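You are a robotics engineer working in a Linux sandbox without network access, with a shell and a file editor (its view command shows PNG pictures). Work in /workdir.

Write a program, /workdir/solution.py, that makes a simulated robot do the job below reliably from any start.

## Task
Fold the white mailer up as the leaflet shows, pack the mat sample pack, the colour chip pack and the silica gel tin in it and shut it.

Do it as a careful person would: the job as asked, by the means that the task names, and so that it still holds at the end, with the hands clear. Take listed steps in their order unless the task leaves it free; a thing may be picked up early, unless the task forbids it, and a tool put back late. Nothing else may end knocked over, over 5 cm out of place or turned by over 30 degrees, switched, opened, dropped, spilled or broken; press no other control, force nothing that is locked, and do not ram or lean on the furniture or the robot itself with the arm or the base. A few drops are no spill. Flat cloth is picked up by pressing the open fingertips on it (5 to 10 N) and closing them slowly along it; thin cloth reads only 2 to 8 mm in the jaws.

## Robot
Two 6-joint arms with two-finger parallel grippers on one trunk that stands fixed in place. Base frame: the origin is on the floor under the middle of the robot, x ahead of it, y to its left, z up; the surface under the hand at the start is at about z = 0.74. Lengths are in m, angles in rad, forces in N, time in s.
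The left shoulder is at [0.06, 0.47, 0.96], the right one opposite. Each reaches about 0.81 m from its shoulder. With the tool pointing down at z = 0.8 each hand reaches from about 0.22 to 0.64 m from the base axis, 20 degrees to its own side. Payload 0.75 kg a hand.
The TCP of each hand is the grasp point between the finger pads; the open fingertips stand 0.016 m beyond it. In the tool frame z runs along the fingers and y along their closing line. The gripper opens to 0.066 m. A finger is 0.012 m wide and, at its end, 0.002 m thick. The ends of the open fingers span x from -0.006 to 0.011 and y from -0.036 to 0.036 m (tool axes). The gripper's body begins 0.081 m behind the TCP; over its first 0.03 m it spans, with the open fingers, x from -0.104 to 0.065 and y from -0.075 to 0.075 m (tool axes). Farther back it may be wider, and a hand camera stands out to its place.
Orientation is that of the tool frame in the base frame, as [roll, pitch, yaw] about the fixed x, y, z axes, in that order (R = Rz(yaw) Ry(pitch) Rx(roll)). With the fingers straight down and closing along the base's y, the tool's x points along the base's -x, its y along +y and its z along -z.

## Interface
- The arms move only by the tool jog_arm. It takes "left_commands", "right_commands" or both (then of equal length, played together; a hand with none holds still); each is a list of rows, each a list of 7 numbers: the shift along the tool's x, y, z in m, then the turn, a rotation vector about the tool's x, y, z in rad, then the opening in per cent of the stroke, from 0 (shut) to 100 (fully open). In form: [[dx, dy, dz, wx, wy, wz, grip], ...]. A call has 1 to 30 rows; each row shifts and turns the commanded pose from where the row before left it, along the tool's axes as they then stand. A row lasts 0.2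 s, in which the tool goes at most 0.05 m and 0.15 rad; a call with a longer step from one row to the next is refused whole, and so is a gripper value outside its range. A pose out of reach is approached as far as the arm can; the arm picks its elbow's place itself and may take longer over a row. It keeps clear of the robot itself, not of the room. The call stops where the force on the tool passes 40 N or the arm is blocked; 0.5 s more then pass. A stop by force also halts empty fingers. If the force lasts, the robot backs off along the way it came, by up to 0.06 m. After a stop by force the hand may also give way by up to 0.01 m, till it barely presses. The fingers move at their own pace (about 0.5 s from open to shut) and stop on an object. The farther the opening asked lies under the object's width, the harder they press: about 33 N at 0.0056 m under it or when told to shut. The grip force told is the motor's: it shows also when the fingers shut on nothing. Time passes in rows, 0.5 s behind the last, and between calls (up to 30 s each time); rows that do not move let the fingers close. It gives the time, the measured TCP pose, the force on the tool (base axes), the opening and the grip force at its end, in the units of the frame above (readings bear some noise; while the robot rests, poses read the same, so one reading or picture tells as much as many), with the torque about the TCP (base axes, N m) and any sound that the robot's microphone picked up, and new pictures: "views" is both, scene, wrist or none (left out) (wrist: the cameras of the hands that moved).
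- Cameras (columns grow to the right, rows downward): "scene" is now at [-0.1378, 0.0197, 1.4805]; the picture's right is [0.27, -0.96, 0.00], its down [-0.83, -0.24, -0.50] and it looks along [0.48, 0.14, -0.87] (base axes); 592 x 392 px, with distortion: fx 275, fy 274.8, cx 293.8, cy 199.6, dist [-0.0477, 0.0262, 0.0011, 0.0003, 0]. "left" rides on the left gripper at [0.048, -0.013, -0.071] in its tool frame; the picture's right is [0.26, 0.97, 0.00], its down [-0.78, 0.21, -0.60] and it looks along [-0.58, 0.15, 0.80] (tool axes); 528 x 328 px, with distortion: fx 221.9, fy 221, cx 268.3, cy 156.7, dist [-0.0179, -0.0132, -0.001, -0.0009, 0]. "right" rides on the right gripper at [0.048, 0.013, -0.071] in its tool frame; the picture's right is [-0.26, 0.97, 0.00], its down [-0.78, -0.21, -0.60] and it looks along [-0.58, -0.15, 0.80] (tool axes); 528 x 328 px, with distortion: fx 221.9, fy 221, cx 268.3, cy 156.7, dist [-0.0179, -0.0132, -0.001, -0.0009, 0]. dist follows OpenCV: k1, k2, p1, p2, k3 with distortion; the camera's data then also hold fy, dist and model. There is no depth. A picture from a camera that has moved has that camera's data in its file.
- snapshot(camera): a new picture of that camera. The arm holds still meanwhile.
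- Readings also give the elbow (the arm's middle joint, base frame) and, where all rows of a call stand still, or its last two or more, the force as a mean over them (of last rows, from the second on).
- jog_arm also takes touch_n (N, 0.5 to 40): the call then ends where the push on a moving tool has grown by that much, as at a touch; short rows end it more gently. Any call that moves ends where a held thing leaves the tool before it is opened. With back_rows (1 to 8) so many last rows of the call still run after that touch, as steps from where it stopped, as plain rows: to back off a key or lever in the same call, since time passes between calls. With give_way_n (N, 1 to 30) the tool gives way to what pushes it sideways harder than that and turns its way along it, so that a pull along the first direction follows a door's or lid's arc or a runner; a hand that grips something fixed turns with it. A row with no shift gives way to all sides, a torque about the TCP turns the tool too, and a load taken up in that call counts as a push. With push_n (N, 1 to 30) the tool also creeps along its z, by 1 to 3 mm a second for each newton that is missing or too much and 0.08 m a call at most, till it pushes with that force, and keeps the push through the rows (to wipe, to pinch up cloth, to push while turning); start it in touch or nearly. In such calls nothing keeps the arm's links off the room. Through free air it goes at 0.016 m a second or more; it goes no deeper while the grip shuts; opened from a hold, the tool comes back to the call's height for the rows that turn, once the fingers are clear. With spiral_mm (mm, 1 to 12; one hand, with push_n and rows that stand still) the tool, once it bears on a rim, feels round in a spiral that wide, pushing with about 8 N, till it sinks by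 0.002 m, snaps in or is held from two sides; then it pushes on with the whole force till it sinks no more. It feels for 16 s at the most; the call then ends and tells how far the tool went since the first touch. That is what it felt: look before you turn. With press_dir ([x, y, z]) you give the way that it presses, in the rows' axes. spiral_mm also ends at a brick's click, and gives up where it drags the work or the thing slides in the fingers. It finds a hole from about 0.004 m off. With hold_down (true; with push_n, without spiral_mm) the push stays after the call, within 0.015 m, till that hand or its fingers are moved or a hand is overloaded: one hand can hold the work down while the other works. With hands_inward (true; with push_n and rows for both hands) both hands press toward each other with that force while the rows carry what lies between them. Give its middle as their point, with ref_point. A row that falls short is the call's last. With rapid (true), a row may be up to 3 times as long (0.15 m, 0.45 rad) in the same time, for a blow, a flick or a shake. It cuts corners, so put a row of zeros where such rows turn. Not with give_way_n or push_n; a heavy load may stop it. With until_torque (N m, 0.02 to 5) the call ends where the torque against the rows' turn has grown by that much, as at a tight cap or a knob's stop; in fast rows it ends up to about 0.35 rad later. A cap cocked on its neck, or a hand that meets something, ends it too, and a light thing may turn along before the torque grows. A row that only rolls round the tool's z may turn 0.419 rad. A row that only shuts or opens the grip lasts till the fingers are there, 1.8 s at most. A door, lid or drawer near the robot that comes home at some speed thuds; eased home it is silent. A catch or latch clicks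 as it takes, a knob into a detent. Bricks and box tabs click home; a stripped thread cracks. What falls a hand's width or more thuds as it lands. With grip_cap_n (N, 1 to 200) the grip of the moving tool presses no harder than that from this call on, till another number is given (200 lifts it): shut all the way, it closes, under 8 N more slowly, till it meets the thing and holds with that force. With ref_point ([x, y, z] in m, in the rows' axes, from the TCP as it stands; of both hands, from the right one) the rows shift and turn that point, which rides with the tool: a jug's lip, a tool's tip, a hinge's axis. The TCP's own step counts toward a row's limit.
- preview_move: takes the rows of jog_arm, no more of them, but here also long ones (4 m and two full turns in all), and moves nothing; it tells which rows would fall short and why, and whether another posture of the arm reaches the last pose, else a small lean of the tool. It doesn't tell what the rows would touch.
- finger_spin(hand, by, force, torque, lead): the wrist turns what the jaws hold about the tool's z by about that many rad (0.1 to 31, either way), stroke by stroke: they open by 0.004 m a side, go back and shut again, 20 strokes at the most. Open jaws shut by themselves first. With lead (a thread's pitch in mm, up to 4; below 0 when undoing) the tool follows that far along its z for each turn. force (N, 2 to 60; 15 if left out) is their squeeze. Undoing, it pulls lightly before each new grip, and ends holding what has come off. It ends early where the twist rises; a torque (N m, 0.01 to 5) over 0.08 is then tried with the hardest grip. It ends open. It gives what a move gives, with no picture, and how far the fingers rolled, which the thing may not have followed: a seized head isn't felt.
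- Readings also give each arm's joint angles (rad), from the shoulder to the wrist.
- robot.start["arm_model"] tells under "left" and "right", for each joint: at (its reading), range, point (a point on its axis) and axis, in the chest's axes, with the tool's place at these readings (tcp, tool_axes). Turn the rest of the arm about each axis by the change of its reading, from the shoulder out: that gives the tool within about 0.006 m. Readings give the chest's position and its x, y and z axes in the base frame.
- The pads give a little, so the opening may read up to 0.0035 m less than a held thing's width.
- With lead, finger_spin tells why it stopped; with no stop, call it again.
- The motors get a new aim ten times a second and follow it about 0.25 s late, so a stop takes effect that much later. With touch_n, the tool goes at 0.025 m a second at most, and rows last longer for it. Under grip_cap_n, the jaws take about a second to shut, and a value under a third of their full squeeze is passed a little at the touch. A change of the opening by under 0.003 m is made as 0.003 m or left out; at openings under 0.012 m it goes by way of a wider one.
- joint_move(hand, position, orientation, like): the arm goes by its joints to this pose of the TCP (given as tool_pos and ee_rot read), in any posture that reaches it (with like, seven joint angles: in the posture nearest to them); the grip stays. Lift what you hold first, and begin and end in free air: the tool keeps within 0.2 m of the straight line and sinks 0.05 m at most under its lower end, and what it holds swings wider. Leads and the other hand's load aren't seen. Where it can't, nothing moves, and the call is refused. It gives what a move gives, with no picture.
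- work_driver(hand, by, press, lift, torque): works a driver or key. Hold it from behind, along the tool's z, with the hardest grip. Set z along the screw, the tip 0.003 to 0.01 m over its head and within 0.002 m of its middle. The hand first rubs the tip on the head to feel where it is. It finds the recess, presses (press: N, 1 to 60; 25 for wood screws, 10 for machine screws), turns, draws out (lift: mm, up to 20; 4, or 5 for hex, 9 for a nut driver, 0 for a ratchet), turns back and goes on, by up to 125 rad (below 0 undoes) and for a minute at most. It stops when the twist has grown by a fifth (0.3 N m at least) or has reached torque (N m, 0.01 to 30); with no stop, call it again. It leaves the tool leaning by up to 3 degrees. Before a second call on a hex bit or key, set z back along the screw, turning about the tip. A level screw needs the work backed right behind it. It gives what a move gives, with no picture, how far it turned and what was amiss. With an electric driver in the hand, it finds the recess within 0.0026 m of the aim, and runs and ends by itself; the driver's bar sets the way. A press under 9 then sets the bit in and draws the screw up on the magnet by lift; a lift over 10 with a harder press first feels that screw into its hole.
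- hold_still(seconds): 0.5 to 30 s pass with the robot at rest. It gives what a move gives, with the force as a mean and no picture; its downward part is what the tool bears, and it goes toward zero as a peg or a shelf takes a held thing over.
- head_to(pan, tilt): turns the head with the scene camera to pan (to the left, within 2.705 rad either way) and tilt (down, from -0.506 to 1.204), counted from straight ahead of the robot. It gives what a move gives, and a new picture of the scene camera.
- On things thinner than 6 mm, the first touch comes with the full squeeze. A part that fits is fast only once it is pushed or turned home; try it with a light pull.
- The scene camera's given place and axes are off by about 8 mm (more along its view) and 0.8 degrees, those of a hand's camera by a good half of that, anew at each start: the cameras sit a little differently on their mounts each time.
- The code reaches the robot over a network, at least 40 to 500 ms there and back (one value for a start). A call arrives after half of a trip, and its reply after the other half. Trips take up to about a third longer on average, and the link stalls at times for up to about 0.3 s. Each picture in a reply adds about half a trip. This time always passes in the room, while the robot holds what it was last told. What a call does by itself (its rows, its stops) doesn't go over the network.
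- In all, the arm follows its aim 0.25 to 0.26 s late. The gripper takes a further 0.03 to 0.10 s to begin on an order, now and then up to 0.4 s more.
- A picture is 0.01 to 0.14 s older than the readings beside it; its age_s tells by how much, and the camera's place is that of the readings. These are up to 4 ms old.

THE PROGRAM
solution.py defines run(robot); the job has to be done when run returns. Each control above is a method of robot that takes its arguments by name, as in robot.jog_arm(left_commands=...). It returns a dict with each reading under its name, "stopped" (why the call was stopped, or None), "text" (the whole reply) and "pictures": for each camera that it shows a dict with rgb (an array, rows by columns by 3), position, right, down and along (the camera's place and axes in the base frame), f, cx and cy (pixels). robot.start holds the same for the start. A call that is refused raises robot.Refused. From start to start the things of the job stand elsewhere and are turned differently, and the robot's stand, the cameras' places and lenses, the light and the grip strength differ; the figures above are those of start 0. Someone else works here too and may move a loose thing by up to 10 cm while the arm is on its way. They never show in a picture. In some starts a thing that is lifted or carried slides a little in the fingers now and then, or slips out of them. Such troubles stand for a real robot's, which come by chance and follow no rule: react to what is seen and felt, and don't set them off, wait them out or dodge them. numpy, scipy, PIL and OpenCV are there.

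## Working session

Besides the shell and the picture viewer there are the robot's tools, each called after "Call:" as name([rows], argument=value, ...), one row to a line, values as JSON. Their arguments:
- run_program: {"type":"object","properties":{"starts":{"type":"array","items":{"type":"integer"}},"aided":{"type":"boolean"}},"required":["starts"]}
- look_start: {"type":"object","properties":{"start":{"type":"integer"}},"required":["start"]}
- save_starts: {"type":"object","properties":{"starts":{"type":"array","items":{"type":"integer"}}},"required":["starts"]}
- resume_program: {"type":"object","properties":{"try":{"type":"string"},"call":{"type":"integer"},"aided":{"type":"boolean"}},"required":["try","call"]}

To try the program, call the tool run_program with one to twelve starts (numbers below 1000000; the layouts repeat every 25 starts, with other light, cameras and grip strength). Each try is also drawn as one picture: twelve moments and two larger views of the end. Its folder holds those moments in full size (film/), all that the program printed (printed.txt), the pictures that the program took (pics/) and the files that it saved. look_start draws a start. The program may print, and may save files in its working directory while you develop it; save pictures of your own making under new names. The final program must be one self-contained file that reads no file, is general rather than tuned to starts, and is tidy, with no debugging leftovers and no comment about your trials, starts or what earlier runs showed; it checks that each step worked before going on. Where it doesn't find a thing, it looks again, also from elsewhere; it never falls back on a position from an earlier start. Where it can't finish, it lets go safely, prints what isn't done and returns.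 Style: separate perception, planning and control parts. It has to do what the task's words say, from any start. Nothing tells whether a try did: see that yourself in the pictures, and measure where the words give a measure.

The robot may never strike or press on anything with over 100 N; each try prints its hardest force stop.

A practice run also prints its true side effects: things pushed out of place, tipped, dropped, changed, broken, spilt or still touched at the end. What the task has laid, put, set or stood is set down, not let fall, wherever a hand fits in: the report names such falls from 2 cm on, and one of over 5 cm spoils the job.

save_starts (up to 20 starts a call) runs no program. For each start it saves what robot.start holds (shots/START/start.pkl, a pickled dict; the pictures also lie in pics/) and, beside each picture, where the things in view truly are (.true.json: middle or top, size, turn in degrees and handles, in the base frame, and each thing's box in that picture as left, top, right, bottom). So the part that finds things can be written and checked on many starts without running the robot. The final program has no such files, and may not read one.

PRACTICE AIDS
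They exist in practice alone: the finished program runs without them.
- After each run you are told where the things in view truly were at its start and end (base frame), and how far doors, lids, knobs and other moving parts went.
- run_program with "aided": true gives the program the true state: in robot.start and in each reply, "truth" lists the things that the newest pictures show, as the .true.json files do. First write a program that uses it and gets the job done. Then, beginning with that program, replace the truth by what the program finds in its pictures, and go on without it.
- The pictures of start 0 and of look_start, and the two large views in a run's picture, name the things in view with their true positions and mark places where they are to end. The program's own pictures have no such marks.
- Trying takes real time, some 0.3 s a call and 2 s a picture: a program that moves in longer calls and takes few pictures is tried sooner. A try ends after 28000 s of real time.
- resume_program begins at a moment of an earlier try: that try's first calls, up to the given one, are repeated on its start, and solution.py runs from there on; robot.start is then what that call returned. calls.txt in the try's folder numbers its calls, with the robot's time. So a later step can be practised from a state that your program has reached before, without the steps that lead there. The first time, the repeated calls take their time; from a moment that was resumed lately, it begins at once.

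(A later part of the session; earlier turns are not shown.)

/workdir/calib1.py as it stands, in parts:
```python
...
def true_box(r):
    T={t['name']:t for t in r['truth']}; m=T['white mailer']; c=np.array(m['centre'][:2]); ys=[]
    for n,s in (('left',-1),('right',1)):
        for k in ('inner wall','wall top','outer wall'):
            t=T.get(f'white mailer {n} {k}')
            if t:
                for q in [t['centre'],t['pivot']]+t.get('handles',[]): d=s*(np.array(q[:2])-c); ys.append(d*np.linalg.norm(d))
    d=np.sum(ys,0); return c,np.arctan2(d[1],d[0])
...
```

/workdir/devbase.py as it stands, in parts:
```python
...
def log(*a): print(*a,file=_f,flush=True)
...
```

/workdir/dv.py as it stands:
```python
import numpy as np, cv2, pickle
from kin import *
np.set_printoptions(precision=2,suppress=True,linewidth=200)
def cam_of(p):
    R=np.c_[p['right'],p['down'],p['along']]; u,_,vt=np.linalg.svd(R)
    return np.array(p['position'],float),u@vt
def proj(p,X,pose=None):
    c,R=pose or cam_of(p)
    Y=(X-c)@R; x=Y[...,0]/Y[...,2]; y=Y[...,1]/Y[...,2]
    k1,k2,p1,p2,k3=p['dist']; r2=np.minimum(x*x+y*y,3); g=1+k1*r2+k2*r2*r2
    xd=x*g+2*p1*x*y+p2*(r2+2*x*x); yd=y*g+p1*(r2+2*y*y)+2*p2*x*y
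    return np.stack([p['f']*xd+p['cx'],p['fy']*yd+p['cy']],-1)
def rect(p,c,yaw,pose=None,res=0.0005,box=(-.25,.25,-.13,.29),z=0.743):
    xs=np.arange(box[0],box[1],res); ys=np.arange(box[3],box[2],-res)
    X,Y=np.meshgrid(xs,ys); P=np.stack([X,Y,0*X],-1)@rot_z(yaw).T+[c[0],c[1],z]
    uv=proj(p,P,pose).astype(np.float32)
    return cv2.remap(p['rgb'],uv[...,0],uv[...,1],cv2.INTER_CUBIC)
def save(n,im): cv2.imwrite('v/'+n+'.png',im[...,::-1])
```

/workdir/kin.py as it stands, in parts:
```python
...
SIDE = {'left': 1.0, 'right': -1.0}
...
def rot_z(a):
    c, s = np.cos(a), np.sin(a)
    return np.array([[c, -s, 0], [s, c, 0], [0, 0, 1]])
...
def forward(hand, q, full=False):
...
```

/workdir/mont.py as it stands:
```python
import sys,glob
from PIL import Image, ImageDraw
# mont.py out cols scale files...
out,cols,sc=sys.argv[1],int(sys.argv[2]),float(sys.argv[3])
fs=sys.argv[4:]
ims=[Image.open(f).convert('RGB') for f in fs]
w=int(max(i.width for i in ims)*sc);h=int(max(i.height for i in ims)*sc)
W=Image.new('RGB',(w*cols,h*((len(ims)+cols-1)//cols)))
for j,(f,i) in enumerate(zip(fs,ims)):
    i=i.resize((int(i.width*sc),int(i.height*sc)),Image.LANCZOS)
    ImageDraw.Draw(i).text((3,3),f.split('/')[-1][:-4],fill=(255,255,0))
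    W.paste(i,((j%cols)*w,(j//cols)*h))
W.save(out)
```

```bash
cd /workdir && cat > t.py <<'E'
from dv import *
import json
piv={}
for i in range(25):
    d=pickle.load(open(f'shots/{i}/start.pkl','rb')); T=json.load(open(f'shots/{i}/pics/000_scene.true.json'))['things']
    T={t['name']:t for t in T}; m=T['white mailer']
    o=[]
    for h in SIDE:
        P=np.array(d[h+'_tool_pos']);S=Rot.from_euler('xyz',d[h+'_ee_rot']).as_matrix();q=np.delete(d[h+'_joint angles'],2)
        c,R=cam_of(d['pictures'][h]); o+= [np.round(S.T@(c-P)*1000,1)]
    e=np.round((forward(h,q)[0]-P)*1000,1)
    pk=[(T[n]['centre'][:2],T[n]['yaw']) if n in T else None for n in ('mat sample pack','colour chip pack','silica gel tin')]
    print(i,m['centre'][:2],m['yaw'],m['foot_top_z'][0],pk, *(o+[e,d['head pan, tilt'],d['pictures']['scene']['position']] if i<4 else []))
    Rz=rot_z(np.radians(m['yaw']))
    for n,t in T.items():
        if 'pivot' in t: piv.setdefault(n,[]).append(np.r_[Rz.T@(np.array(t['pivot'])-[*m['centre'][:2],.74]),Rz.T@(np.array(t['centre'])-[*m['centre'][:2],.74])]*1000)
for n,v in piv.items(): print(n[13:],len(v),np.round(np.mean(v,0),1))
E
python t.py
```

```text
0 [0.358, 0.015] -119.0 0.74 [([0.509, -0.293], -3.0), ([0.315, 0.342], 50.0), ([0.536, 0.235], -117.0)] [ 47.9 -12.3 -70.6] [ 47.2  12.5 -71.4] [ 0.2 -0.5  0.2] [0.278, 1.047] [-0.14  0.02  1.48]
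1 [0.471, 0.023] 69.0 0.74 [([0.342, -0.341], -159.0), ([0.38, 0.337], 89.0), ([0.606, 0.306], -153.0)] [ 47.2 -13.3 -70.6] [ 47.8  11.5 -71.4] [-0.2 -0.1 -0.3] [-0.257, 1.126] [-0.14 -0.02  1.48]
2 [0.324, -0.12] -132.0 0.74 [([0.402, -0.416], 45.0), ([0.425, 0.288], -54.0), ([0.511, 0.147], -39.0)] [ 47.5 -12.2 -70.8] [ 47.2  12.8 -71.2] [ 0.2  0.2 -0.5] [-0.143, 1.11] [-0.14 -0.01  1.48]
3 [0.395, 0.149] 96.0 0.74 [([0.427, -0.337], 158.0), ([0.317, 0.409], -133.0), ([0.507, 0.401], 135.0)] [ 48.7 -13.5 -70.8] [ 49.   13.2 -71.5] [-0.2 -0.   0.1] [0.086, 0.93] [-0.13  0.01  1.49]
4 [0.317, 0.014] -81.0 0.74 [([0.493, -0.233], -106.0), ([0.463, 0.312], 12.0), ([0.326, 0.387], 12.0)]
5 [0.268, 0.029] -99.0 0.74 [([0.519, -0.276], 151.0), ([0.528, 0.235], 35.0), ([0.358, 0.313], -143.0)]
6 [0.356, -0.043] -142.0 0.74 [([0.337, -0.43], -19.0), ([0.303, 0.26], -153.0), ([0.55, 0.212], -124.0)]
7 [0.354, 0.041] -92.0 0.74 [([0.621, -0.254], 118.0), ([0.417, 0.331], -97.0), ([0.554, 0.305], -56.0)]
8 [0.353, 0.098] -87.0 0.74 [([0.463, -0.273], 69.0), ([0.42, 0.376], -178.0), ([0.547, 0.313], -76.0)]
9 [0.319, -0.071] -99.0 0.74 [([0.496, -0.332], 89.0), ([0.458, 0.301], 87.0), ([0.563, 0.183], 127.0)]
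10 [0.311, -0.034] -94.0 0.74 [([0.466, -0.268], -172.0), ([0.396, 0.365], 145.0), ([0.528, 0.152], -104.0)]
11 [0.343, 0.028] -139.0 0.74 [([0.356, -0.311], 77.0), ([0.338, 0.248], 172.0), ([0.543, 0.305], -175.0)]
12 [0.364, -0.024] -20.0 0.74 [([0.386, -0.34], -8.0), ([0.227, 0.161], 173.0), ([0.252, 0.241], -155.0)]
13 [0.304, 0.121] -56.0 0.74 [([0.415, -0.188], 44.0), ([0.279, 0.522], 142.0), ([0.474, 0.408], -151.0)]
14 [0.374, 0.02] -101.0 0.74 [([0.541, -0.278], -102.0), ([0.347, 0.344], 88.0), ([0.512, 0.252], 140.0)]
15 [0.388, 0.041] -66.0 0.74 [([0.534, -0.23], -137.0), ([0.456, 0.432], 26.0), ([0.631, 0.436], 129.0)]
16 [0.43, -0.067] 120.0 0.74 [([0.508, -0.347], 46.0), ([0.353, 0.383], -41.0), ([0.471, 0.176], -32.0)]
17 [0.343, 0.16] -74.0 0.74 [([0.351, -0.203], -24.0), ([0.501, 0.464], -104.0), ([0.612, 0.362], -10.0)]
18 [0.352, 0.003] -94.0 0.74 [([0.623, -0.295], 3.0), ([0.281, 0.351], 123.0), ([0.416, 0.298], 15.0)]
19 [0.326, 0.087] -80.0 0.74 [([0.456, -0.218], 65.0), ([0.255, 0.383], -162.0), ([0.454, 0.344], 165.0)]
20 [0.287, -0.006] -82.0 0.74 [([0.475, -0.277], 54.0), ([0.326, 0.32], 149.0), ([0.436, 0.221], 26.0)]
21 [0.351, 0.118] -112.0 0.74 [([0.533, -0.353], -102.0), ([0.541, 0.266], -85.0), ([0.442, 0.432], 78.0)]
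22 [0.365, -0.135] -84.0 0.74 [([0.478, -0.423], -179.0), ([0.449, 0.233], -52.0), ([0.603, 0.112], -112.0)]
23 [0.273, -0.023] -92.0 0.74 [([0.539, -0.395], 86.0), ([0.265, 0.313], 101.0), ([0.515, 0.195], -83.0)]
24 [0.331, 0.057] -92.0 0.74 [([0.515, -0.262], 73.0), ([0.494, 0.244], 26.0), ([0.415, 0.365], 150.0)]
left inner wall 22 [-166.2    0.2    1.  -196.2    0.     1. ]
left wall top 24 [-159.4    0.1    1.  -162.9    0.1    1. ]
left front ear 14 [ -94.8  -83.7    1.  -118.1  -81.4    1. ]
left outer wall 21 [ -98.2   -0.     1.  -129.2    0.2    1. ]
left back ear 19 [ -95.    83.7    1.  -118.1   81.7    1. ]
right outer wall 22 [ 98.2   0.    1.  128.9  -0.1   1. ]
right wall top 22 [159.3   0.    1.  162.9  -0.    1. ]
right front ear 17 [ 94.7 -83.8   1.  118.  -81.5   1. ]
right inner wall 18 [166.   -0.1   1.  196.1  -0.1   1. ]
front wall 18 [  0.  -52.3   1.    0.  -82.7   1. ]
right back ear 21 [ 94.9  83.7   1.  117.9  81.5   1. ]
left lid wing 12 [ -87.2  162.7    1.  -109.7  164.3    1. ]
right lid wing 9 [ 87.1 162.7   1.  109.2 164.8   1. ]
back wall 20 [-0.1 52.6  1.  -0.  83.2  1. ]
lid 10 [ -0.2 113.4   1.   -0.1 164.4   1. ]
tuck flap 6 [ -0.2 215.    1.   -0.  242.1   1. ]
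```

```bash
mkdir -p /workdir/src /workdir/old && cd /workdir && cat > src/a_geometry.py <<'E'
"""Fold a roll-end mailer from its flat blank, pack three things in it and shut it.

Parts: geometry (arms and mailer), perception, control, planning and the job itself.
Lengths are in metres and angles in radians, except in the mailer's own frame, where
places are given in millimetres and folds in degrees.
"""
import cv2
import numpy as np
from scipy.ndimage import gaussian_filter, map_coordinates
from scipy.optimize import least_squares
from scipy.spatial.transform import Rotation

# ======================================================================================
# Geometry
# ======================================================================================

MM = 0.001
TABLE = 0.74
UP = np.array([0.0, 0.0, 1.0])
SIDE = {'left': 1.0, 'right': -1.0}
OTHER = {'left': 'right', 'right': 'left'}


class Trouble(Exception):
    """A step cannot be done as planned."""


def rot_x(angle):
    c, s = np.cos(angle), np.sin(angle)
    return np.array([[1, 0, 0], [0, c, -s], [0, s, c]])


def rot_y(angle):
    c, s = np.cos(angle), np.sin(angle)
    return np.array([[c, 0, s], [0, 1, 0], [-s, 0, c]])


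def rot_z(angle):
    c, s = np.cos(angle), np.sin(angle)
    return np.array([[c, -s, 0], [s, c, 0], [0, 0, 1]])


def turn(vector):
    """The rotation matrix of a rotation vector."""
    return cv2.Rodrigues(np.array(vector, float))[0]


def turn_of(matrix):
    return Rotation.from_matrix(matrix).as_rotvec()


def unit(vectors):
    vectors = np.asarray(vectors, float)
    return vectors / np.maximum(np.linalg.norm(vectors, axis=-1, keepdims=True), 1e-12)


def wrap(angle):
    return (angle + np.pi) % (2 * np.pi) - np.pi


def spaced(start, end, step):
    """Even values from start (left out) to end, at most one step apart."""
    return np.linspace(start, end, max(1, int(np.ceil(abs(end - start) / step))) + 1)[1:]


# ------------------------------------------------------------------------------ the arms

Q_MIN = np.array([-3.0, -1.78, 0.1, -3.0, 0.12, -3.0])
Q_MAX = np.array([3.0, 1.18, 3.05, 3.0, 2.12, 3.0])
UPPER_ARM, FOREARM, HAND = np.array([0.05955, 0.0, 0.3]), 0.3, 0.1998
FLANGE = np.array([[0, 0, 1.0], [0, 1.0, 0], [-1.0, 0, 0]])
TIP = np.array([3.7, 0.0, 15.5]) * MM        # middle between the fingers' ends, from the TCP
STROKE = 66 * MM


def shoulder(hand):
    return np.array([0.06, 0.47 * SIDE[hand], 0.96])


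def linkage(hand, q):
    """TCP, tool axes, and each joint's axis with a point on it."""
    mirror, base = -SIDE[hand], shoulder(hand)
    waist = rot_z(mirror * q[0])
    upper = waist @ rot_y(q[1])
    elbow = base + upper @ UPPER_ARM
    fore = upper @ rot_y(q[2] - np.pi / 2)
    wrist = elbow + fore[:, 0] * FOREARM
    rolled = fore @ rot_x(mirror * q[3])
    bent = rolled @ rot_y(q[4])
    axes = np.array([mirror * UP, waist[:, 1], waist[:, 1], mirror * fore[:, 0], rolled[:, 1],
                     mirror * bent[:, 0]])
    return (wrist + bent[:, 0] * HAND, bent @ rot_x(mirror * q[5]) @ FLANGE, axes,
            np.array([base, base, elbow, wrist, wrist, wrist]))


def forward(hand, q):
    return linkage(hand, q)[:2]


def inverse(hand, tcp, axes):
    """Joint angles for a tool pose (elbow up, wrist bent down), or None beyond the reach."""
    mirror = -SIDE[hand]
    wrist = tcp - axes[:, 2] * HAND - shoulder(hand)
    out, far, upper = np.hypot(*wrist[:2]), np.linalg.norm(wrist), np.linalg.norm(UPPER_ARM)
    cosine = (upper ** 2 + far ** 2 - FOREARM ** 2) / (2 * upper * far)
    if abs(cosine) >= 1:
        return None
    rise = np.arctan2(wrist[2], out) + np.arccos(cosine)
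    q1 = mirror * np.arctan2(wrist[1], wrist[0])
    q2 = np.arctan2(UPPER_ARM[2], UPPER_ARM[0]) - rise
    q3 = np.pi / 2 - q2 - np.arctan2(wrist[2] - upper * np.sin(rise), out - upper * np.cos(rise))
    rest = (rot_z(mirror * q1) @ rot_y(q2 + q3 - np.pi / 2)).T @ axes @ FLANGE.T
    return np.array([q1, q2, q3, mirror * np.arctan2(rest[1, 0], -rest[2, 0]),
                     np.arccos(np.clip(rest[0, 0], -1, 1)), mirror * np.arctan2(rest[0, 1], rest[0, 2])])


def posture(hand, tip, axes):
    """Joint angles that bring the fingertips to a pose within the joints' ranges, or None."""
    q = inverse(hand, tip - axes @ TIP, axes)
    return q if q is not None and np.all(q > Q_MIN) and np.all(q < Q_MAX) else None


def pointing(azimuth, elevation, roll=0.0):
    """Tool axes, from degrees. Without roll the fingers close level and the camera hangs below."""
    azimuth, elevation, roll = np.radians([azimuth, elevation, roll])
    return rot_z(azimuth) @ rot_y(elevation) @ rot_x(roll) @ FLANGE


def bearing(hand, point):
    """Azimuth in degrees from a hand's shoulder to a point."""
    way = np.asarray(point)[:2] - shoulder(hand)[:2]
    return np.degrees(np.arctan2(way[1], way[0]))


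def finger_corners(opening, side, length=35.0):
    """Corners of one finger in the tool frame: four at its end, then four farther back."""
    part = length / 35.0
    rings = ((0.0, (-1.1, 8.6), (0.0, 0.94)),
             (length, (-1.1 - 12.0 * part, 8.6 + 7.3 * part), (3.0 * part, 0.94 + 14.6 * part)))
    return np.array([[x * MM, side * (opening / 2 + y * MM), TIP[2] - back * MM]
                     for back, xs, ys in rings for x in xs for y in ys])


# ---------------------------------------------------------------------------- the mailer
# Its frame: X along the base's long side, Y toward the lid, Z up from the table.

CARD = 3.0


class Panel:
    """A rigid piece of the blank: its outline when flat, and the crease that it hangs on."""

    def __init__(self, parent, crease, outward, outline):
        self.parent = parent
        self.outward = np.array([*outward, 0.0])
        self.pivot = self.outward * crease + UP * CARD / 2
        self.axis = np.cross(self.outward, UP)
        outline = np.array(outline, float)
        area = np.sum(outline[:, 0] * np.roll(outline[:, 1], -1) - outline[:, 1] * np.roll(outline[:, 0], -1))
        self.outline = outline if area > 0 else outline[::-1]


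def cut_blank():
    """The panels by name, parents first. A name ends in + or - for the side of X."""
    def both_sides(half):
        return half + [(-x, y) for x, y in reversed(half)]

    def band(x0, x1, y0, y1):
        return [(x0, -y0), (x1, -y1), (x1, y1), (x0, y0)]

    panels = {
        'base': Panel(None, 0, (0, 1), both_sides([(98, -52.5), (98, 52.5)])),
        'front': Panel('base', 52.5, (0, -1), both_sides([(94.5, -52.5), (94.5, -112.7)])),
        'back': Panel('base', 52.5, (0, 1), both_sides([(94.5, 52.5), (94.5, 113.5)])),
        'lid': Panel('back', 113.5, (0, 1), both_sides([(87.3, 113.5), (87.3, 214.8)])),
        'tuck': Panel('lid', 214.8, (0, 1), both_sides([(82.4, 214.8), (82.4, 246), (79.5, 257),
                                                        (71.4, 265), (60.4, 268)])),
    }
    ear = [(94.7, 54.5), (140, 55.5), (142.7, 58), (142.7, 95.7), (117.5, 110), (94.7, 111.3)]
    wing = [(87.3, 115.5), (100, 118.5), (112, 127.5), (125, 141), (138.5, 158.5), (138, 189.5), (87.3, 207.3)]
    for mark, s in (('+', 1), ('-', -1)):
        for name, parent, crease, outline in (
                ('front ear', 'front', 94.7, [(x, -y) for x, y in ear]),
                ('back ear', 'back', 94.7, ear),
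                ('wing', 'lid', 87.3, wing),
                ('outer', 'base', 98.2, band(98.2, 159.4, 53.8, 53.8)),
                ('top', 'outer' + mark, 159.4, band(159.4, 166.2, 49.7, 49.5)),
                ('inner', 'top' + mark, 166.2, band(166.2, 224.7, 49.5, 47))):
            panels[name + mark] = Panel(parent, crease, (s, 0), [(s * x, y) for x, y in outline])
    return panels


PANELS = cut_blank()


class Mailer:
    """Where the mailer stands and how far each crease is folded."""

    def __init__(self, x, y, yaw, folds=None):
        self.x, self.y, self.yaw = x, y, yaw
        self.folds = {name: 0.0 for name in PANELS if name != 'base'} | (folds or {})
        self.origin, self.axes = np.array([x, y, TABLE]), rot_z(yaw)
        self._frames = {'base': (self.origin, self.axes)}

    def folded(self, folds):
        return Mailer(self.x, self.y, self.yaw, self.folds | folds)

    def placed(self, x, y, yaw):
        return Mailer(x, y, yaw, self.folds)

    def frame(self, name):
        """Origin and axes of the flat blank's frame as this panel carries it."""
        if name not in self._frames:
            panel = PANELS[name]
            origin, axes = self.frame(panel.parent)
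            swing = turn(panel.axis * np.radians(self.folds[name]))
            self._frames[name] = origin + axes @ (panel.pivot - swing @ panel.pivot) * MM, axes @ swing
        return self._frames[name]

    def at(self, places, name='base'):
        """Robot coordinates of places given on a panel of the flat blank."""
        origin, axes = self.frame(name)
        return origin + np.asarray(places, float) @ axes.T * MM

    def local(self, points, name='base'):
        origin, axes = self.frame(name)
        return (np.asarray(points) - origin) @ axes / MM

    def face(self, name, height=CARD):
        outline = PANELS[name].outline
        return self.at(np.c_[outline, np.full(len(outline), height)], name)

    def tool(self, azimuth, elevation, roll=0.0):
        """Tool axes with the azimuth counted from the mailer's X."""
        return self.axes @ pointing(azimuth, elevation, roll)
E
cat > t.py <<'E'
exec(open('src/a_geometry.py').read())
import pickle
np.set_printoptions(precision=3,suppress=True,linewidth=200)
L=pickle.load(open('runs/008_start7/log.pkl','rb'))
for r in L[:30:5]:
    if 'left_tool_pos' not in r: continue
    P=np.array(r['left_tool_pos']);S=Rotation.from_euler('xyz',r['left_ee_rot']).as_matrix()
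    print(inverse('left',P,S)-np.delete(r['left_joint angles'],2))
print(L[3]['text'])
print(L[3].keys(), L[3]['pictures']['scene']['position'],L[4]['pictures']['scene']['position'],L[5]['pictures']['scene']['position'])
E
python t.py
```

```text
[ 0.001 -0.001  0.002 -0.    -0.001  0.   ]
[ 0.     0.001  0.    -0.     0.001  0.001]
[ 0.001  0.001 -0.    -0.002 -0.     0.001]
[-0.    -0.     0.    -0.002 -0.001  0.001]
[ 0.001 -0.     0.001  0.002 -0.001 -0.001]
[ 0.001  0.     0.002  0.    -0.002  0.   ]
clock: 5.6
left_tool_pos: [0.3008, 0.4179, 0.9984]
left_ee_rot: [-3.14, 0.002, 3.138]
left_contact_force: [2.8, -0.6, -0.2]
left_torque: [-0.04, -0.07, 0.03]
left_opening: 0.066
left_grasp_force: 0.1
left_joint angles: [0.211, -0.351, 0.0, 2.136, 0.002, 1.354, 0.206]
left_elbow: [0.0139, 0.4799, 1.262]
right_tool_pos: [0.3011, -0.4181, 0.9998]
right_ee_rot: [3.131, -0.007, -3.14]
right_contact_force: [2.6, 1.4, 1.2]
right_torque: [-0.08, 0.11, 0.0]
right_opening: 0.066
right_grasp_force: 0.1
right_joint angles: [0.201, -0.347, 0.0, 2.129, 0.012, 1.365, 0.197]
right_elbow: [0.0148, -0.479, 1.2619]
chest position: [-0.0001, -0.0, 0.96]
chest axes: [[1.0, 0.0, 0.0], [0.0, 1.0, 0.0], [0.0, 0.0, 1.0]]
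head pan, tilt: [0.0, 1.0]
dict_keys(['stopped', 'text', 'clock', 'left_tool_pos', 'left_ee_rot', 'left_contact_force', 'left_torque', 'left_opening', 'left_grasp_force', 'left_joint angles', 'left_elbow', 'right_tool_pos', 'right_ee_rot', 'right_contact_force', 'right_torque', 'right_opening', 'right_grasp_force', 'right_joint angles', 'right_elbow', 'chest position', 'chest axes', 'head pan, tilt', 'truth', 'pictures']) [-0.132  0.     1.484] [-0.129  0.024  1.492] [-0.142 -0.02   1.477]
```

```bash
cd /workdir && ls runs/008_start7/pics | head -12; python mont.py v/a.png 3 0.85 $(ls runs/008_start7/pics/*scene.png | head -3 | tail -2) $(ls runs/008_start8/pics/*scene.png | head -2 | tail -1) $(ls runs/008_start7/pics/*left.png | sed -n '3p;6p;9p')
```

```text
000_left.json
000_left.png
000_right.json
000_right.png
000_scene.json
000_scene.png
003_scene.json
003_scene.png
004_scene.json
004_scene.png
005_scene.json
005_scene.png
```

View /workdir/v/a.png

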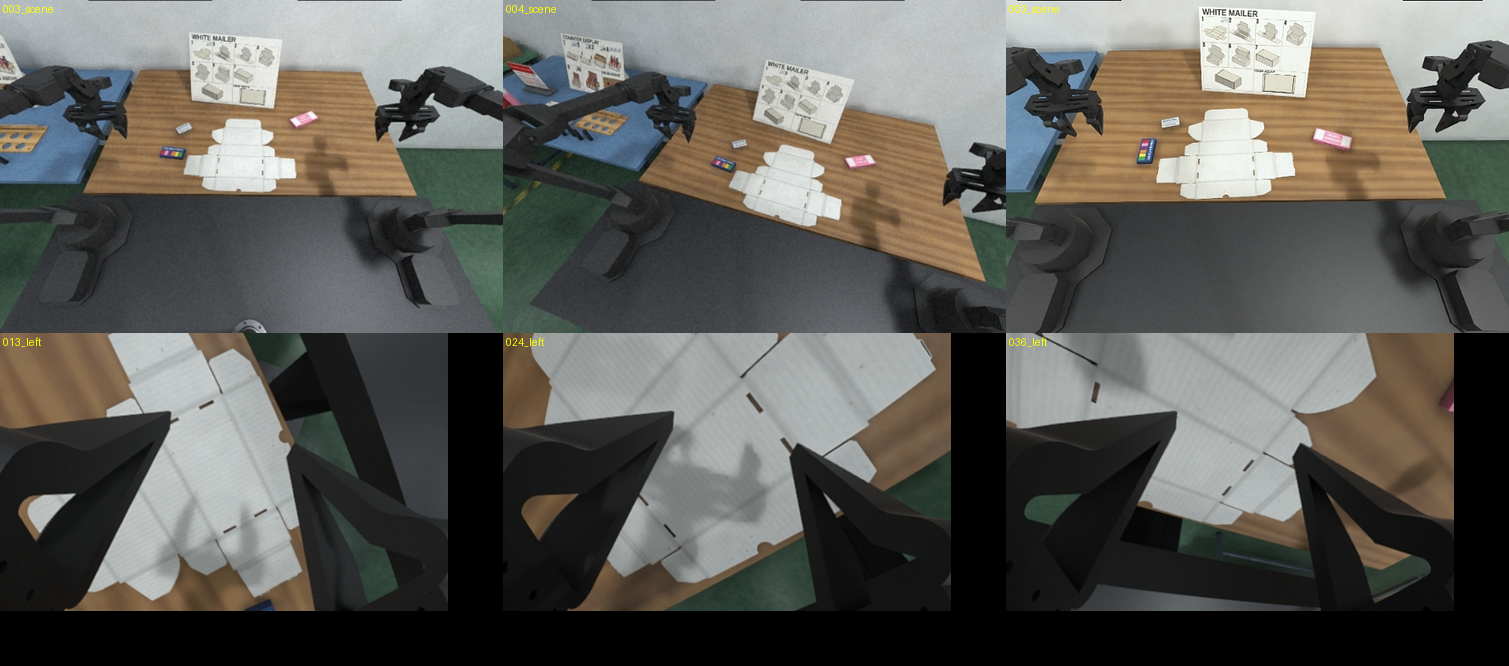

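```bash
cd /workdir && cat > src/b_perception.py <<'E'


# ======================================================================================
# Perception
# ======================================================================================

class View:
    """A picture, its lens, and the best known pose of its camera."""

    def __init__(self, picture, place=None, axes=None, doubt=(8 * MM, 0.014)):
        self.picture, self.doubt = picture, doubt
        self.place, self.axes = given_pose(picture) if place is None else (place, axes)
        self.rgb = np.asarray(picture['rgb'])[..., :3]
        self.red, self.green, self.blue = (gaussian_filter(self.rgb[..., c].astype(np.float32), 0.7)
                                           for c in range(3))
        self.white = max(np.percentile(self.blue, 97), 120.0)
        self.card = (self.blue > 0.7 * self.red) & (self.blue > 0.42 * self.white) & (self.red > 0.7 * self.blue)
        self.wood = (self.blue < 0.66 * self.red) & (self.green > self.blue) & (self.red > 0.2 * self.white)

    def pose(self, nudge=None):
        if nudge is None:
            return self.place, self.axes
        return self.place + nudge[:3], turn(nudge[3:]) @ self.axes

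    def project(self, points, nudge=None):
        """Pixels of points; those behind the camera land far outside the picture."""
        place, axes = self.pose(nudge)
        seen = (np.asarray(points) - place) @ axes
        depth = np.maximum(seen[..., 2], 1e-4)
        x, y = seen[..., 0] / depth, seen[..., 1] / depth
        lens = self.picture
        k1, k2, p1, p2 = lens.get('dist', (0, 0, 0, 0))[:4]
        r2 = np.minimum(x * x + y * y, 2.5)
        gain = 1 + k1 * r2 + k2 * r2 * r2
        return np.stack([lens['f'] * (x * gain + 2 * p1 * x * y + p2 * (r2 + 2 * x * x)) + lens['cx'],
                         lens.get('fy', lens['f']) * (y * gain + p1 * (r2 + 2 * y * y) + 2 * p2 * x * y)
                         + lens['cy']], -1)

    def inside(self, pixels, margin=3):
        size = np.array(self.rgb.shape[1::-1])
        return np.all((pixels >= margin) & (pixels <= size - 1 - margin), -1)

    @staticmethod
    def sample(image, pixels):
        return map_coordinates(image.astype(np.float32, copy=False), [pixels[..., 1], pixels[..., 0]], order=1)


def given_pose(picture):
    left, _, right = np.linalg.svd(np.column_stack([picture['right'], picture['down'], picture['along']]))
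    return np.array(picture['position'], float), left @ right


# ------------------------------------------------------------------- finding the flat blank

def table_grid(step):
    xs, ys = np.arange(-0.1, 0.95, step), np.arange(-0.7, 0.7, step)
    return np.stack([*np.meshgrid(xs, ys, indexing='ij'), np.zeros((len(xs), len(ys)))], -1)


def find_blank(view):
    """The flat blank's rough pose by its outline, and how much of it is in evidence (0 to 1)."""
    step, half = 5 * MM, 62
    grid = table_grid(step) + UP * (TABLE + CARD * MM)
    pixels = view.project(grid)
    evidence = view.sample(view.card, pixels) - view.sample(view.wood, pixels)
    best = (-np.inf, None)
    for yaw in np.radians(np.arange(0, 360, 3)):
        shape = np.zeros((2 * half + 1,) * 2, np.uint8)
        for name in PANELS:
            corners = Mailer(0, 0, yaw).face(name)[:, 1::-1] / step + half
            cv2.fillConvexPoly(shape, np.round(corners * 8).astype(np.int32), 1, shift=3)
        rim = cv2.dilate(shape, np.ones((9, 9), np.uint8)) - shape
        pattern = (shape / shape.sum() - rim / rim.sum()).astype(np.float32) / 2
        score = cv2.filter2D(evidence, -1, pattern, borderType=cv2.BORDER_CONSTANT)
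        spot = np.unravel_index(score.argmax(), score.shape)
        if score[spot] > best[0]:
            best = (score[spot], Mailer(*grid[spot][:2], wrap(yaw)))
    return best[1], best[0]


# ------------------------------------------------------------ fitting the mailer to its edges

def rim_points(name, step=4.0):
    """Points along a panel's outline with their outward normals, but for the notch and tabs."""
    outline, points, normals = PANELS[name].outline, [], []
    for a, b in zip(outline, np.roll(outline, -1, 0)):
        count = int(np.linalg.norm(b - a) / step)
        points += [a + (b - a) * (i + 0.5) / count for i in range(count)]
        normals += [unit([b[1] - a[1], a[0] - b[0]])] * count
    points, normals = np.array(points), np.array(normals)
    x, y = np.abs(points).T
    keep = ~((points[:, 1] < -110) & (x < 13)) & ~((x > 224) & (np.abs(y - 27.5) < 12))
    return points[keep], np.c_[normals, np.zeros(len(normals))][keep]


RIMS = {name: rim_points(name) for name in PANELS}


def first_hit(mailer, place, points, skip=None, grow=0.0):
    """How far along the rays from place (1 at the points) card is met; inf where none is."""
    nearest = np.full(len(points), np.inf)
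    for name, panel in PANELS.items():
        if name == skip:
            continue
        start = mailer.local(place, name)
        rays = mailer.local(points, name) - start
        sides = unit(np.roll(panel.outline, -1, 0) - panel.outline)
        inward = np.c_[-sides[:, 1], sides[:, 0]]
        for height in (0.0, CARD):
            with np.errstate(divide='ignore', invalid='ignore'):
                along = (height - start[2]) / rays[:, 2]
                spots = start[:2] + along[:, None] * rays[:, :2]
                hit = (along > 0) & np.all(spots @ inward.T > np.sum(panel.outline * inward, 1) - grow, 1)
            nearest = np.where(hit, np.minimum(nearest, along), nearest)
    return nearest


class Outline:
    """The points of the mailer's outline that a view should show against the table."""

    def __init__(self, view, mailer, nudge=None, names=PANELS):
        place = view.pose(nudge)[0]
        self.parts = []
        for name in names:
            flat, normals = RIMS[name]
            eye = mailer.local(place, name)
            points = np.c_[flat, np.full(len(flat), CARD if eye[2] > CARD / 2 else 0.0)]
            self.parts.append((name, points, normals))
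        points, beyond = self.points(mailer), self.points(mailer, 6.0)
        along = np.concatenate([mailer.at(p + np.cross(UP, n), name) for name, p, n in self.parts])
        pixels = view.project(points, nudge)
        tangents = unit(view.project(along, nudge) - pixels)
        normals = tangents[:, ::-1] * [1, -1]
        apart = np.sum((view.project(beyond, nudge) - pixels) * normals, 1)
        self.keep = (view.inside(pixels) & (np.abs(apart) > 0.6) & (first_hit(mailer, place, points) > 0.98)
                     & np.isinf(first_hit(mailer, place, self.points(mailer, 4.5))))
        self.pixels, self.normals = pixels[self.keep], (normals * np.sign(apart)[:, None])[self.keep]
        self.names = np.concatenate([[name] * len(p) for name, p, _ in self.parts])[self.keep]

    def points(self, mailer, beyond=0.0):
        return np.concatenate([mailer.at(p + beyond * n, name) for name, p, n in self.parts])


def seek_edges(view, pixels, normals, width):
    """Along each normal: the offset at which card gives way to table, and whether there is one."""
    steps = np.arange(-width - 3, width + 3.01, 0.5)
    line = pixels[:, None] + steps[:, None] * normals[:, None]
    blue = view.sample(view.blue, line)
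    fall = blue[:, 5:-7] - blue[:, 7:-5]
    plausible = (view.sample(view.card, line)[:, :-12] > 0.5) & (view.sample(view.wood, line)[:, 12:] > 0.5)
    offsets = steps[6:-6]
    best = np.argmax(fall * plausible * (1 - 0.4 * (offsets / width) ** 2), 1)
    rows, index = np.arange(len(best)), np.clip(best, 1, fall.shape[1] - 2)
    before, peak, after = (fall[rows, index + k] for k in (-1, 0, 1))
    found = plausible[rows, index] & (peak > 0.04 * view.white) & (best == index) & (peak >= np.maximum(before, after))
    return offsets[index] + 0.25 * (before - after) / np.minimum(before - 2 * peak + after, -1e-6), found


def solve(residuals, values, sigmas, scale, rounds=3):
    """Robust least squares about zero priors. Gives the values and their information."""
    for _ in range(rounds):
        errors = residuals(values)
        slopes = np.column_stack([(residuals(values + probe) - errors) / 0.02
                                  for probe in np.diag(sigmas * 0.02)])
        weights = 1 / (1 + (errors / scale) ** 2) / max(scale, 0.8) ** 2
        information = slopes.T @ (slopes * weights[:, None]) + np.eye(len(values))
        values = values - sigmas * np.linalg.solve(information, slopes.T @ (weights * errors) + values / sigmas)
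    return values, information / np.outer(sigmas, sigmas)


class Fit:
    """The mailer fitted to the edges in some views, whose cameras may each be a little off."""

    def __init__(self, views, mailer, loose=(), doubt=(5 * MM, 0.05), widths=(8, 5, 3, 2.5), fold_doubt=12.0):
        def model(values):
            folds = {name: mailer.folds[name] + change for name, change in zip(loose, values[3:])}
            return mailer.folded(folds).placed(*(values[:3] + [mailer.x, mailer.y, mailer.yaw]))

        def nudges(values):
            return values[3 + len(loose):].reshape(-1, 6)

        def residuals(values):
            shape = model(values)
            return np.concatenate([
                np.sum((view.project(outline.points(shape)[outline.keep][found], nudge) - targets) * normals, 1)
                for view, nudge, (outline, found, targets, normals) in zip(views, nudges(values), matches)])

        sigmas = np.concatenate([[doubt[0], doubt[0], doubt[1]], [fold_doubt] * len(loose),
                                 *[np.repeat(view.doubt, 3) for view in views]])
        values = np.zeros(len(sigmas))
        for width in widths:
            matches = []
            for view, nudge in zip(views, nudges(values)):
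                outline = Outline(view, model(values), nudge)
                offsets, found = seek_edges(view, outline.pixels, outline.normals, width)
                targets = outline.pixels + offsets[:, None] * outline.normals
                matches.append((outline, found, targets[found], outline.normals[found]))
            values, self.information = solve(residuals, values, sigmas, width / 4, 2)
        self.mailer, self.nudges = model(values), nudges(values)
        self.agreeing = int(np.sum(np.abs(residuals(values)) < 1.2))
        self.expected = sum(len(match[1]) for match in matches)


# ----------------------------------------------------------------------- calibrating a hand

def fit_fingers(view, opening):
    """The nudge of a hand's camera that lays the open fingers on their outline.

    The view's pose is given in the tool frame. Gives the nudge and its information.
    """
    shade = gaussian_filter(np.minimum(view.rgb.max(2), 0.55 * view.white).astype(np.float32), 0.8)
    nudge, sigmas = np.zeros(6), np.repeat([3.5 * MM, 0.006], 3)
    for width in (16, 10, 6, 3, 3):
        points, targets, normals = [], [], []
        for side in (1, -1):
            corners = finger_corners(opening, side)
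            pixels = view.project(corners, nudge)
            hull = cv2.convexHull(pixels.astype(np.float32), returnPoints=False)[:, 0]
            for i, j in zip(hull, np.roll(hull, -1)):
                length = np.linalg.norm(pixels[j] - pixels[i])
                if min(i, j) > 3 or length < 8:
                    continue
                parts = np.arange(3.5, length - 3, 3) / length
                edge = corners[i] + parts[:, None] * (corners[j] - corners[i])
                normal = unit(pixels[j] - pixels[i])[::-1] * [1, -1]
                normal *= np.sign(normal @ (pixels[i] - pixels.mean(0)))
                steps = np.arange(-width, width + 0.1, 0.25)
                line = view.project(edge, nudge)[:, None] + steps[:, None] * normal
                profile = view.sample(shade, line)
                rise = profile[:, 4:] - profile[:, :-4]
                found = rise.max(1) > 14
                points += list(edge[found])
                targets += list(line[np.arange(len(line)), rise.argmax(1) + 2][found])
                normals += [normal] * found.sum()
        if len(points) < 30:
            return np.zeros(6), np.diag(sigmas ** -2.0)
        nudge, information = solve(lambda n: np.sum((view.project(points, n) - targets) * normals, 1),
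                                   nudge, sigmas, width / 3)
    return nudge, information


class Calibration:
    """What the motors cannot tell: each joint's offset, and how each camera sits on its hand."""

    OFFSET_DOUBT = np.array([12, 16, 14, 30, 25, 25]) * 1e-3

    def __init__(self):
        self.offsets = {hand: np.zeros(6) for hand in SIDE}
        self.mounts = {hand: np.zeros(6) for hand in SIDE}
        self.finger_fits = {hand: [] for hand in SIDE}
        self.sightings = []

    @staticmethod
    def camera(hand, q, seat, offsets, mount):
        tcp, axes = forward(hand, q + offsets)
        return tcp + axes @ (seat[0] + mount[:3]), axes @ turn(mount[3:]) @ seat[1]

    def view(self, hand, picture, q, seat, doubt=(1.2 * MM, 0.004)):
        return View(picture, *self.camera(hand, q, seat, self.offsets[hand], self.mounts[hand]), doubt)

    def add(self, hand, picture, q, seat, opening, blank):
        """Take in a picture of the flat blank. Gives the blank's improved pose, or None."""
        known = sum(sighting[0] == hand for sighting in self.sightings)
        doubt, widths = (((15 * MM, 0.06), (30, 22, 14, 8, 5, 3, 3)) if known < 2 else
                         ((6 * MM, 0.025), (14, 8, 5, 3, 3)))
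        view = self.view(hand, picture, q, seat, doubt)
        fit = Fit([view], blank, doubt=(1e-6, 1e-6), widths=widths)
        if fit.agreeing < 70:
            return None
        self.finger_fits[hand].append(fit_fingers(View(picture, *seat), opening))
        place, axes = view.pose(fit.nudges[0])
        spread = np.linalg.inv(fit.information[3:, 3:]) + np.diag(np.repeat([0.8 * MM, 0.003], 3) ** 2)
        weight = np.linalg.cholesky(np.linalg.inv(spread)).T
        self.sightings.append((hand, q, seat, blank.axes.T @ (place - blank.origin), blank.axes.T @ axes,
                               weight @ np.kron(np.eye(2), blank.axes)))
        return self.adjust(blank)

    def adjust(self, blank):
        """Find the offsets, mounts and blank's pose that best explain all sightings."""
        def unpack(values):
            return ({hand: values[12 * i:12 * i + 12].reshape(2, 6) for i, hand in enumerate(SIDE)},
                    blank.placed(*(values[24:] + [blank.x, blank.y, blank.yaw])))

        def residuals(values):
            arms, pose = unpack(values)
            errors = [values[24:] / [0.02, 0.02, 0.05]]
            for hand, (offsets, mount) in arms.items():
                errors += [offsets / self.OFFSET_DOUBT, priors[hand][1] @ (mount - priors[hand][0])]
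            for hand, q, seat, seen_place, seen_axes, weight in self.sightings:
                place, axes = self.camera(hand, q, seat, *arms[hand])
                errors.append(weight @ np.r_[pose.axes.T @ (place - pose.origin) - seen_place,
                                             turn_of(pose.axes.T @ axes @ seen_axes.T)])
            return np.concatenate(errors)

        priors = {}
        for hand, fits in self.finger_fits.items():
            fits = fits or [(np.zeros(6), np.diag(np.repeat([3.5 * MM, 0.006], 3) ** -2.0))]
            priors[hand] = (np.median([nudge for nudge, _ in fits], 0),
                            np.linalg.cholesky(np.mean([information for _, information in fits], 0)).T)
        start = np.concatenate([np.r_[self.offsets[hand], self.mounts[hand]] for hand in SIDE] + [np.zeros(3)])
        arms, pose = unpack(least_squares(residuals, start, loss='soft_l1', f_scale=2.0, x_scale=0.01,
                                          max_nfev=12).x)
        for hand, (offsets, mount) in arms.items():
            self.offsets[hand], self.mounts[hand] = offsets, mount
        return pose
E
cat > lib.py <<'E'
import pickle,time,json,glob,sys
for _f in sorted(glob.glob('/workdir/src/[a-e]_*.py')): exec(compile(open(_f).read(),_f,'exec'))
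np.set_printoptions(precision=1,suppress=True,linewidth=200)
def save(n,im): cv2.imwrite('/workdir/v/'+n+'.png',im[...,::-1])
def seat_of(r,h):
    P=np.array(r[h+'_tool_pos']);S=Rotation.from_euler('xyz',r[h+'_ee_rot']).as_matrix();c,R=given_pose(r['pictures'][h])
    return inverse(h,P,S),(S.T@(c-P),S.T@R)
def draw(view,m,nudge=None,sc=2,im=None,col=(255,0,0)):
    if im is None: im=cv2.resize(view.rgb,None,fx=sc,fy=sc,interpolation=cv2.INTER_CUBIC)
    pl=view.pose(nudge)[0]
    for n in PANELS:
        f,_=RIMS[n]; P=m.at(np.c_[f,np.full(len(f),CARD if m.local(pl,n)[2]>1.5 else 0)],n); ok=first_hit(m,pl,P)>0.97
        uv=view.project(P,nudge); ok&=view.inside(uv)
        for u in (uv[ok]+.5)*sc-.5: cv2.circle(im,(int(round(u[0])),int(round(u[1]))),1 if sc>1 else 0,col,-1)
    return im
E
cat > t.py <<'E'
from lib import *
for i in range(25):
    d=pickle.load(open(f'shots/{i}/start.pkl','rb')); T=json.load(open(f'shots/{i}/pics/000_scene.true.json'))['things'][0]
    t=time.time(); v=View(d['pictures']['scene']); m,s=find_blank(v); t1=time.time(); f=Fit([v],m,doubt=(0.01,0.06),widths=(4,3,2.5)); m2=f.mailer
    e=lambda m:np.r_[(m.origin[:2]-T['centre'][:2])*1000,np.degrees(wrap(m.yaw-np.radians(T['yaw'])))]
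    print(i,round(s,2),e(m),e(m2),f.agreeing,f.expected,round(t1-t,1),round(time.time()-t1,1),v.white.round())
E
python t.py
```

```text
0 0.77 [ 2.  5. -1.] [-7.8  3.6 -0.7] 260 357 2.3 0.1 232.0
1 0.86 [-6.  7.  0.] [-13.2   8.1   1. ] 289 356 2.2 0.1 227.0
2 0.76 [-4. -5.  0.] [-6.  -2.4  0.3] 245 357 2.6 0.1 214.0
3 0.74 [15. 21.  0.] [10.5 18.4  0.3] 236 357 2.3 0.1 189.0
4 0.83 [-7.  1. -0.] [-2.6  1.8  0.7] 254 358 2.2 0.1 185.0
5 0.71 [2. 1. 0.] [-5.8  0.8 -0.5] 220 358 2.4 0.1 178.0
6 0.81 [-16.  18.  -2.] [-12.   10.4   0.2] 267 359 2.5 0.2 143.0
7 0.79 [ 6. -1. -1.] [-1.3 -3.5  0.1] 291 356 2.8 0.1 224.0
8 0.92 [2. 2. 0.] [2.5 3.1 0.1] 318 356 2.5 0.2 225.0
9 0.8 [-4. -9.  0.] [-5.5 -7.6 -0.6] 251 356 3.1 0.2 223.0
10 0.82 [-6. -6.  1.] [ 0.2 -5.9 -0.2] 263 358 2.7 0.2 230.0
11 0.76 [-3.  7. -2.] [-8.   2.4 -0.5] 244 359 2.6 0.1 201.0
12 0.76 [11. 14. -1.] [2.1 7.5 0.6] 263 361 2.6 0.2 199.0
13 0.7 [ 1. 34. -1.] [-7.3 25.2  1.1] 237 357 2.9 0.2 239.0
14 0.89 [  1. -10.  -1.] [-3.5 -7.7 -0.6] 304 356 3.0 0.2 220.0
15 0.82 [12.  9.  0.] [7.3 7.6 0.9] 243 357 2.9 0.1 222.0
16 0.8 [-5.  7. -0.] [-5.5  6.3  0.2] 252 358 2.5 0.1 249.0
17 0.8 [12.  0. -1.] [ 4.9 -3.8 -0.9] 239 356 2.5 0.1 196.0
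18 0.9 [-22.  12.   1.] [-13.8   9.4   0.1] 310 356 2.3 0.1 205.0
19 0.77 [19. -7.  2.] [ 4.1 -6.3  0.6] 247 356 2.8 0.2 211.0
20 0.76 [  8. -14.   1.] [ 8.4 -8.3 -0.5] 225 358 2.7 0.2 187.0
21 0.8 [-11.  17.   1.] [-16.   16.5   1.3] 260 358 3.5 0.2 255.0
22 0.84 [15. 10.  0.] [ 7.3  9.2 -0. ] 311 357 3.7 0.2 203.0
23 0.72 [17.  3. -1.] [9.2 0.4 0.2] 213 358 3.1 0.2 224.0
24 0.82 [ 4.  8. -1.] [-1.5  5.3 -0.3] 255 356 3.4 0.2 223.0
```

```bash
cd /workdir && python - <<'E'
import re
s=open('src/b_perception.py').read()
a=s.index('def table_grid'); b=s.index('# ------------------------------------------------------------ fitting the mailer')
s=s[:a]+'''def table_grid(step, height, xs=(-0.1, 0.95), ys=(-0.7, 0.7)):
    """Points of a level grid at a height over the table; rows run along x, columns along y."""
    x, y = np.meshgrid(np.arange(*xs, step), np.arange(*ys, step), indexing='ij')
    return np.stack([x, y, np.full(x.shape, TABLE + height)], -1)


def find_blank(view, near=None):
    """The flat blank's rough pose by its outline, and how much of it is in evidence (0 to 1)."""
    step, half = 5 * MM, 62
    grid = table_grid(step, CARD * MM)
    pixels = view.project(grid)
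    evidence = view.sample(view.card, pixels) - view.sample(view.wood, pixels)
    allowed = True if near is None else np.linalg.norm(grid - near.origin, axis=-1) < 0.13
    yaws = np.radians(np.arange(0, 360, 3)) if near is None else near.yaw + np.radians(np.arange(-12, 13, 3))
    best = (-np.inf, None)
    for yaw in yaws:
        shape, blank = np.zeros((2 * half + 1,) * 2, np.uint8), Mailer(0, 0, yaw)
        for name in PANELS:
            corners = blank.face(name)[:, 1::-1] / step + half
            cv2.fillConvexPoly(shape, np.round(corners * 8).astype(np.int32), 1, shift=3)
        rim = cv2.dilate(shape, np.ones((9, 9), np.uint8)) - shape
        pattern = (shape / shape.sum() - rim / rim.sum()).astype(np.float32) / 2
        score = cv2.filter2D(evidence, -1, pattern, borderType=cv2.BORDER_CONSTANT) * allowed
        spot = np.unravel_index(score.argmax(), score.shape)
        if score[spot] > best[0]:
            best = (score[spot], Mailer(*grid[spot][:2], wrap(yaw)))
    return best[1], best[0]


'''+s[b:]
s=s.replace('''        known = sum(sighting[0] == hand for sighting in self.sightings)
        doubt, widths = (((15 * MM, 0.06), (30, 22, 14, 8, 5, 3, 3)) if known < 2 else
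                         ((6 * MM, 0.025), (14, 8, 5, 3, 3)))
        view = self.view(hand, picture, q, seat, doubt)
        fit = Fit([view], blank, doubt=(1e-6, 1e-6), widths=widths)
        if fit.agreeing < 70:
            return None
''','''        view = self.view(hand, picture, q, seat, (15 * MM, 0.06))
        seen = find_blank(view, blank)[0]
        fit = Fit([view], seen, doubt=(1e-6, 1e-6), widths=(18, 12, 8, 5, 3, 3))
        if fit.agreeing < 70:
            return None
''').replace("blank.axes.T @ (place - blank.origin), blank.axes.T @ axes,\n                               weight @ np.kron(np.eye(2), blank.axes)))","seen.axes.T @ (place - seen.origin), seen.axes.T @ axes,\n                               weight @ np.kron(np.eye(2), seen.axes)))")
open('src/b_perception.py','w').write(s)
E
cat > t.py <<'E'
from lib import *
rng=np.random.default_rng(0)
for st in (7,8,15):
  L=pickle.load(open(f'runs/008_start{st}/log.pkl','rb')); D=pickle.load(open(f'cal{st}.pkl','rb'))
  import calib1; c,yaw=calib1.true_box(L[0]); T=Mailer(*c,yaw); np.set_printoptions(precision=1)
  v=View(L[3]['pictures']['scene']); m0=Fit([v],find_blank(v)[0],doubt=(0.01,0.06),widths=(4,3,2.5)).mailer
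  for K in (4,6,6,10):
    C=Calibration(); m=m0; t=time.time(); bad=0
    for h in SIDE:
      for d in rng.choice([d for d in D if d['h']==h],K,replace=False):
        r=L[d['i']]; q,seat=seat_of(r,h); m2=C.add(h,r['pictures'][h],q,seat,0.066,m)
        if m2 is None: bad+=1
        else: m=m2
    o=[]
    for h in SIDE:
      E=[]
      for d in D:
        if d['h']!=h: continue
        q,seat=seat_of(L[d['i']],h); p,R=C.camera(h,q,seat,C.offsets[h],C.mounts[h]); tcp=forward(h,q+C.offsets[h])[0]; u=R.T@(tcp-p)
        E.append(m.local(tcp)-T.local(d['true'][0]+d['true'][1]@u))
      o+=[np.median(E,0),1.48*np.median(abs(E-np.median(E,0)),0)]
    print(st,K,bad,(m.origin-T.origin)[:2]*1000,round(np.degrees(m.yaw-T.yaw),2),'|',*o,round(time.time()-t))
  print('   ',[(C.mounts[h]*1000,C.offsets[h]*1000) for h in SIDE])
  del L
E
python t.py
```

```text
7 4 1 [ 3.2 -3.5] -0.48 | [-1.2 -0.1  0. ] [1.9 1.  0.6] [-0.3 -0.3  1.9] [0.6 1.3 1.7] 9
7 6 0 [-0.2 -3.2] -0.56 | [ 0.1 -0.4  0.2] [1.  1.  0.5] [-0.1 -0.5 -0.4] [0.8 1.4 1.3] 16
7 6 2 [-1.4 -4. ] -0.68 | [-0.2  0.4 -0.1] [1.2 0.7 0.5] [ 0.2 -0.8 -0.1] [1.2 1.7 1.3] 14
7 10 1 [-1.  -4.6] -0.5 | [-0.2  0.   0.3] [1.2 1.  0.5] [-0.4 -0.3  0.3] [1.2 1.7 1.5] 25
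    [(array([ 0.8, -1.5, -2. ,  7. , -9.6, -6.3]), array([  5.2,   5.3,  -6.1,  19.2, -16.9,  27.1])), (array([0.7, 0.3, 5.1, 0. , 0.9, 2.1]), array([  9.5,   2. ,  -3.3, -44.2,  24.6,  43.6]))]
8 4 0 [ 1.7 -5. ] -0.48 | [-0.2 -0.5 -0.3] [1.1 1.1 0.9] [-0.2 -0.9  0.1] [1.4 1.2 0.8] 6
8 6 0 [ 1.8 -5. ] -0.49 | [0.1 0.2 0.2] [0.8 0.9 0.9] [0.5 0.1 0.3] [1.  0.8 0.7] 14
8 6 0 [ 2.7 -5. ] -0.38 | [0.  0.1 0.2] [0.9 1.1 0.9] [0.5 0.4 0.3] [0.9 1.  0.7] 13
8 10 0 [ 1.6 -4.5] -0.48 | [0.1 0.2 0.3] [0.6 1.5 0.9] [-0.2 -0.3 -0.1] [0.9 1.1 0.7] 34
    [(array([ 3.2, -2.4,  0.4, -2.9,  1.2, -5.9]), array([ -2.9,  -0.7,  -3.8,  38.7, -18.9,   2.2])), (array([-1. , -0.7, -5.4, -2. ,  6.9, 10.4]), array([ -0.5,  -0.7,   8.7, -23.2,  -0.7,   8.8]))]
15 4 0 [-0.3  3.2] 0.65 | [-0.2  1.   0.4] [1.1 0.7 0.8] [-0.  -0.2  0.8] [1.2 1.3 1.5] 8
15 6 0 [-1.7  1.3] -0.03 | [-0.2  0.2 -0.1] [1.1 1.1 0.9] [0.7 0.4 0.3] [1.1 1.7 1. ] 13
15 6 0 [-1.4  1. ] 0.1 | [-0.8  0.4  0.2] [1.3 0.9 0.9] [-0.7  0.6  0.6] [1.1 1.6 1.1] 14
15 10 0 [-1.7  1.7] 0.15 | [-0.3  0.1 -0.1] [0.9 1.2 0.8] [0.3 0.1 0.1] [0.9 1.6 1.1] 31
    [(array([ 3.1,  0.5, -4.3,  2.9, -7.8, -3. ]), array([  8.3,  -3.2,   9.5, -21.5, -10.7,  20.5])), (array([-1.7, -1.8,  6.1, -2.6,  1.7, -2.8]), array([ -7.7,   0.5,  -2.1,  28.3,  10.3, -16.3]))]
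```

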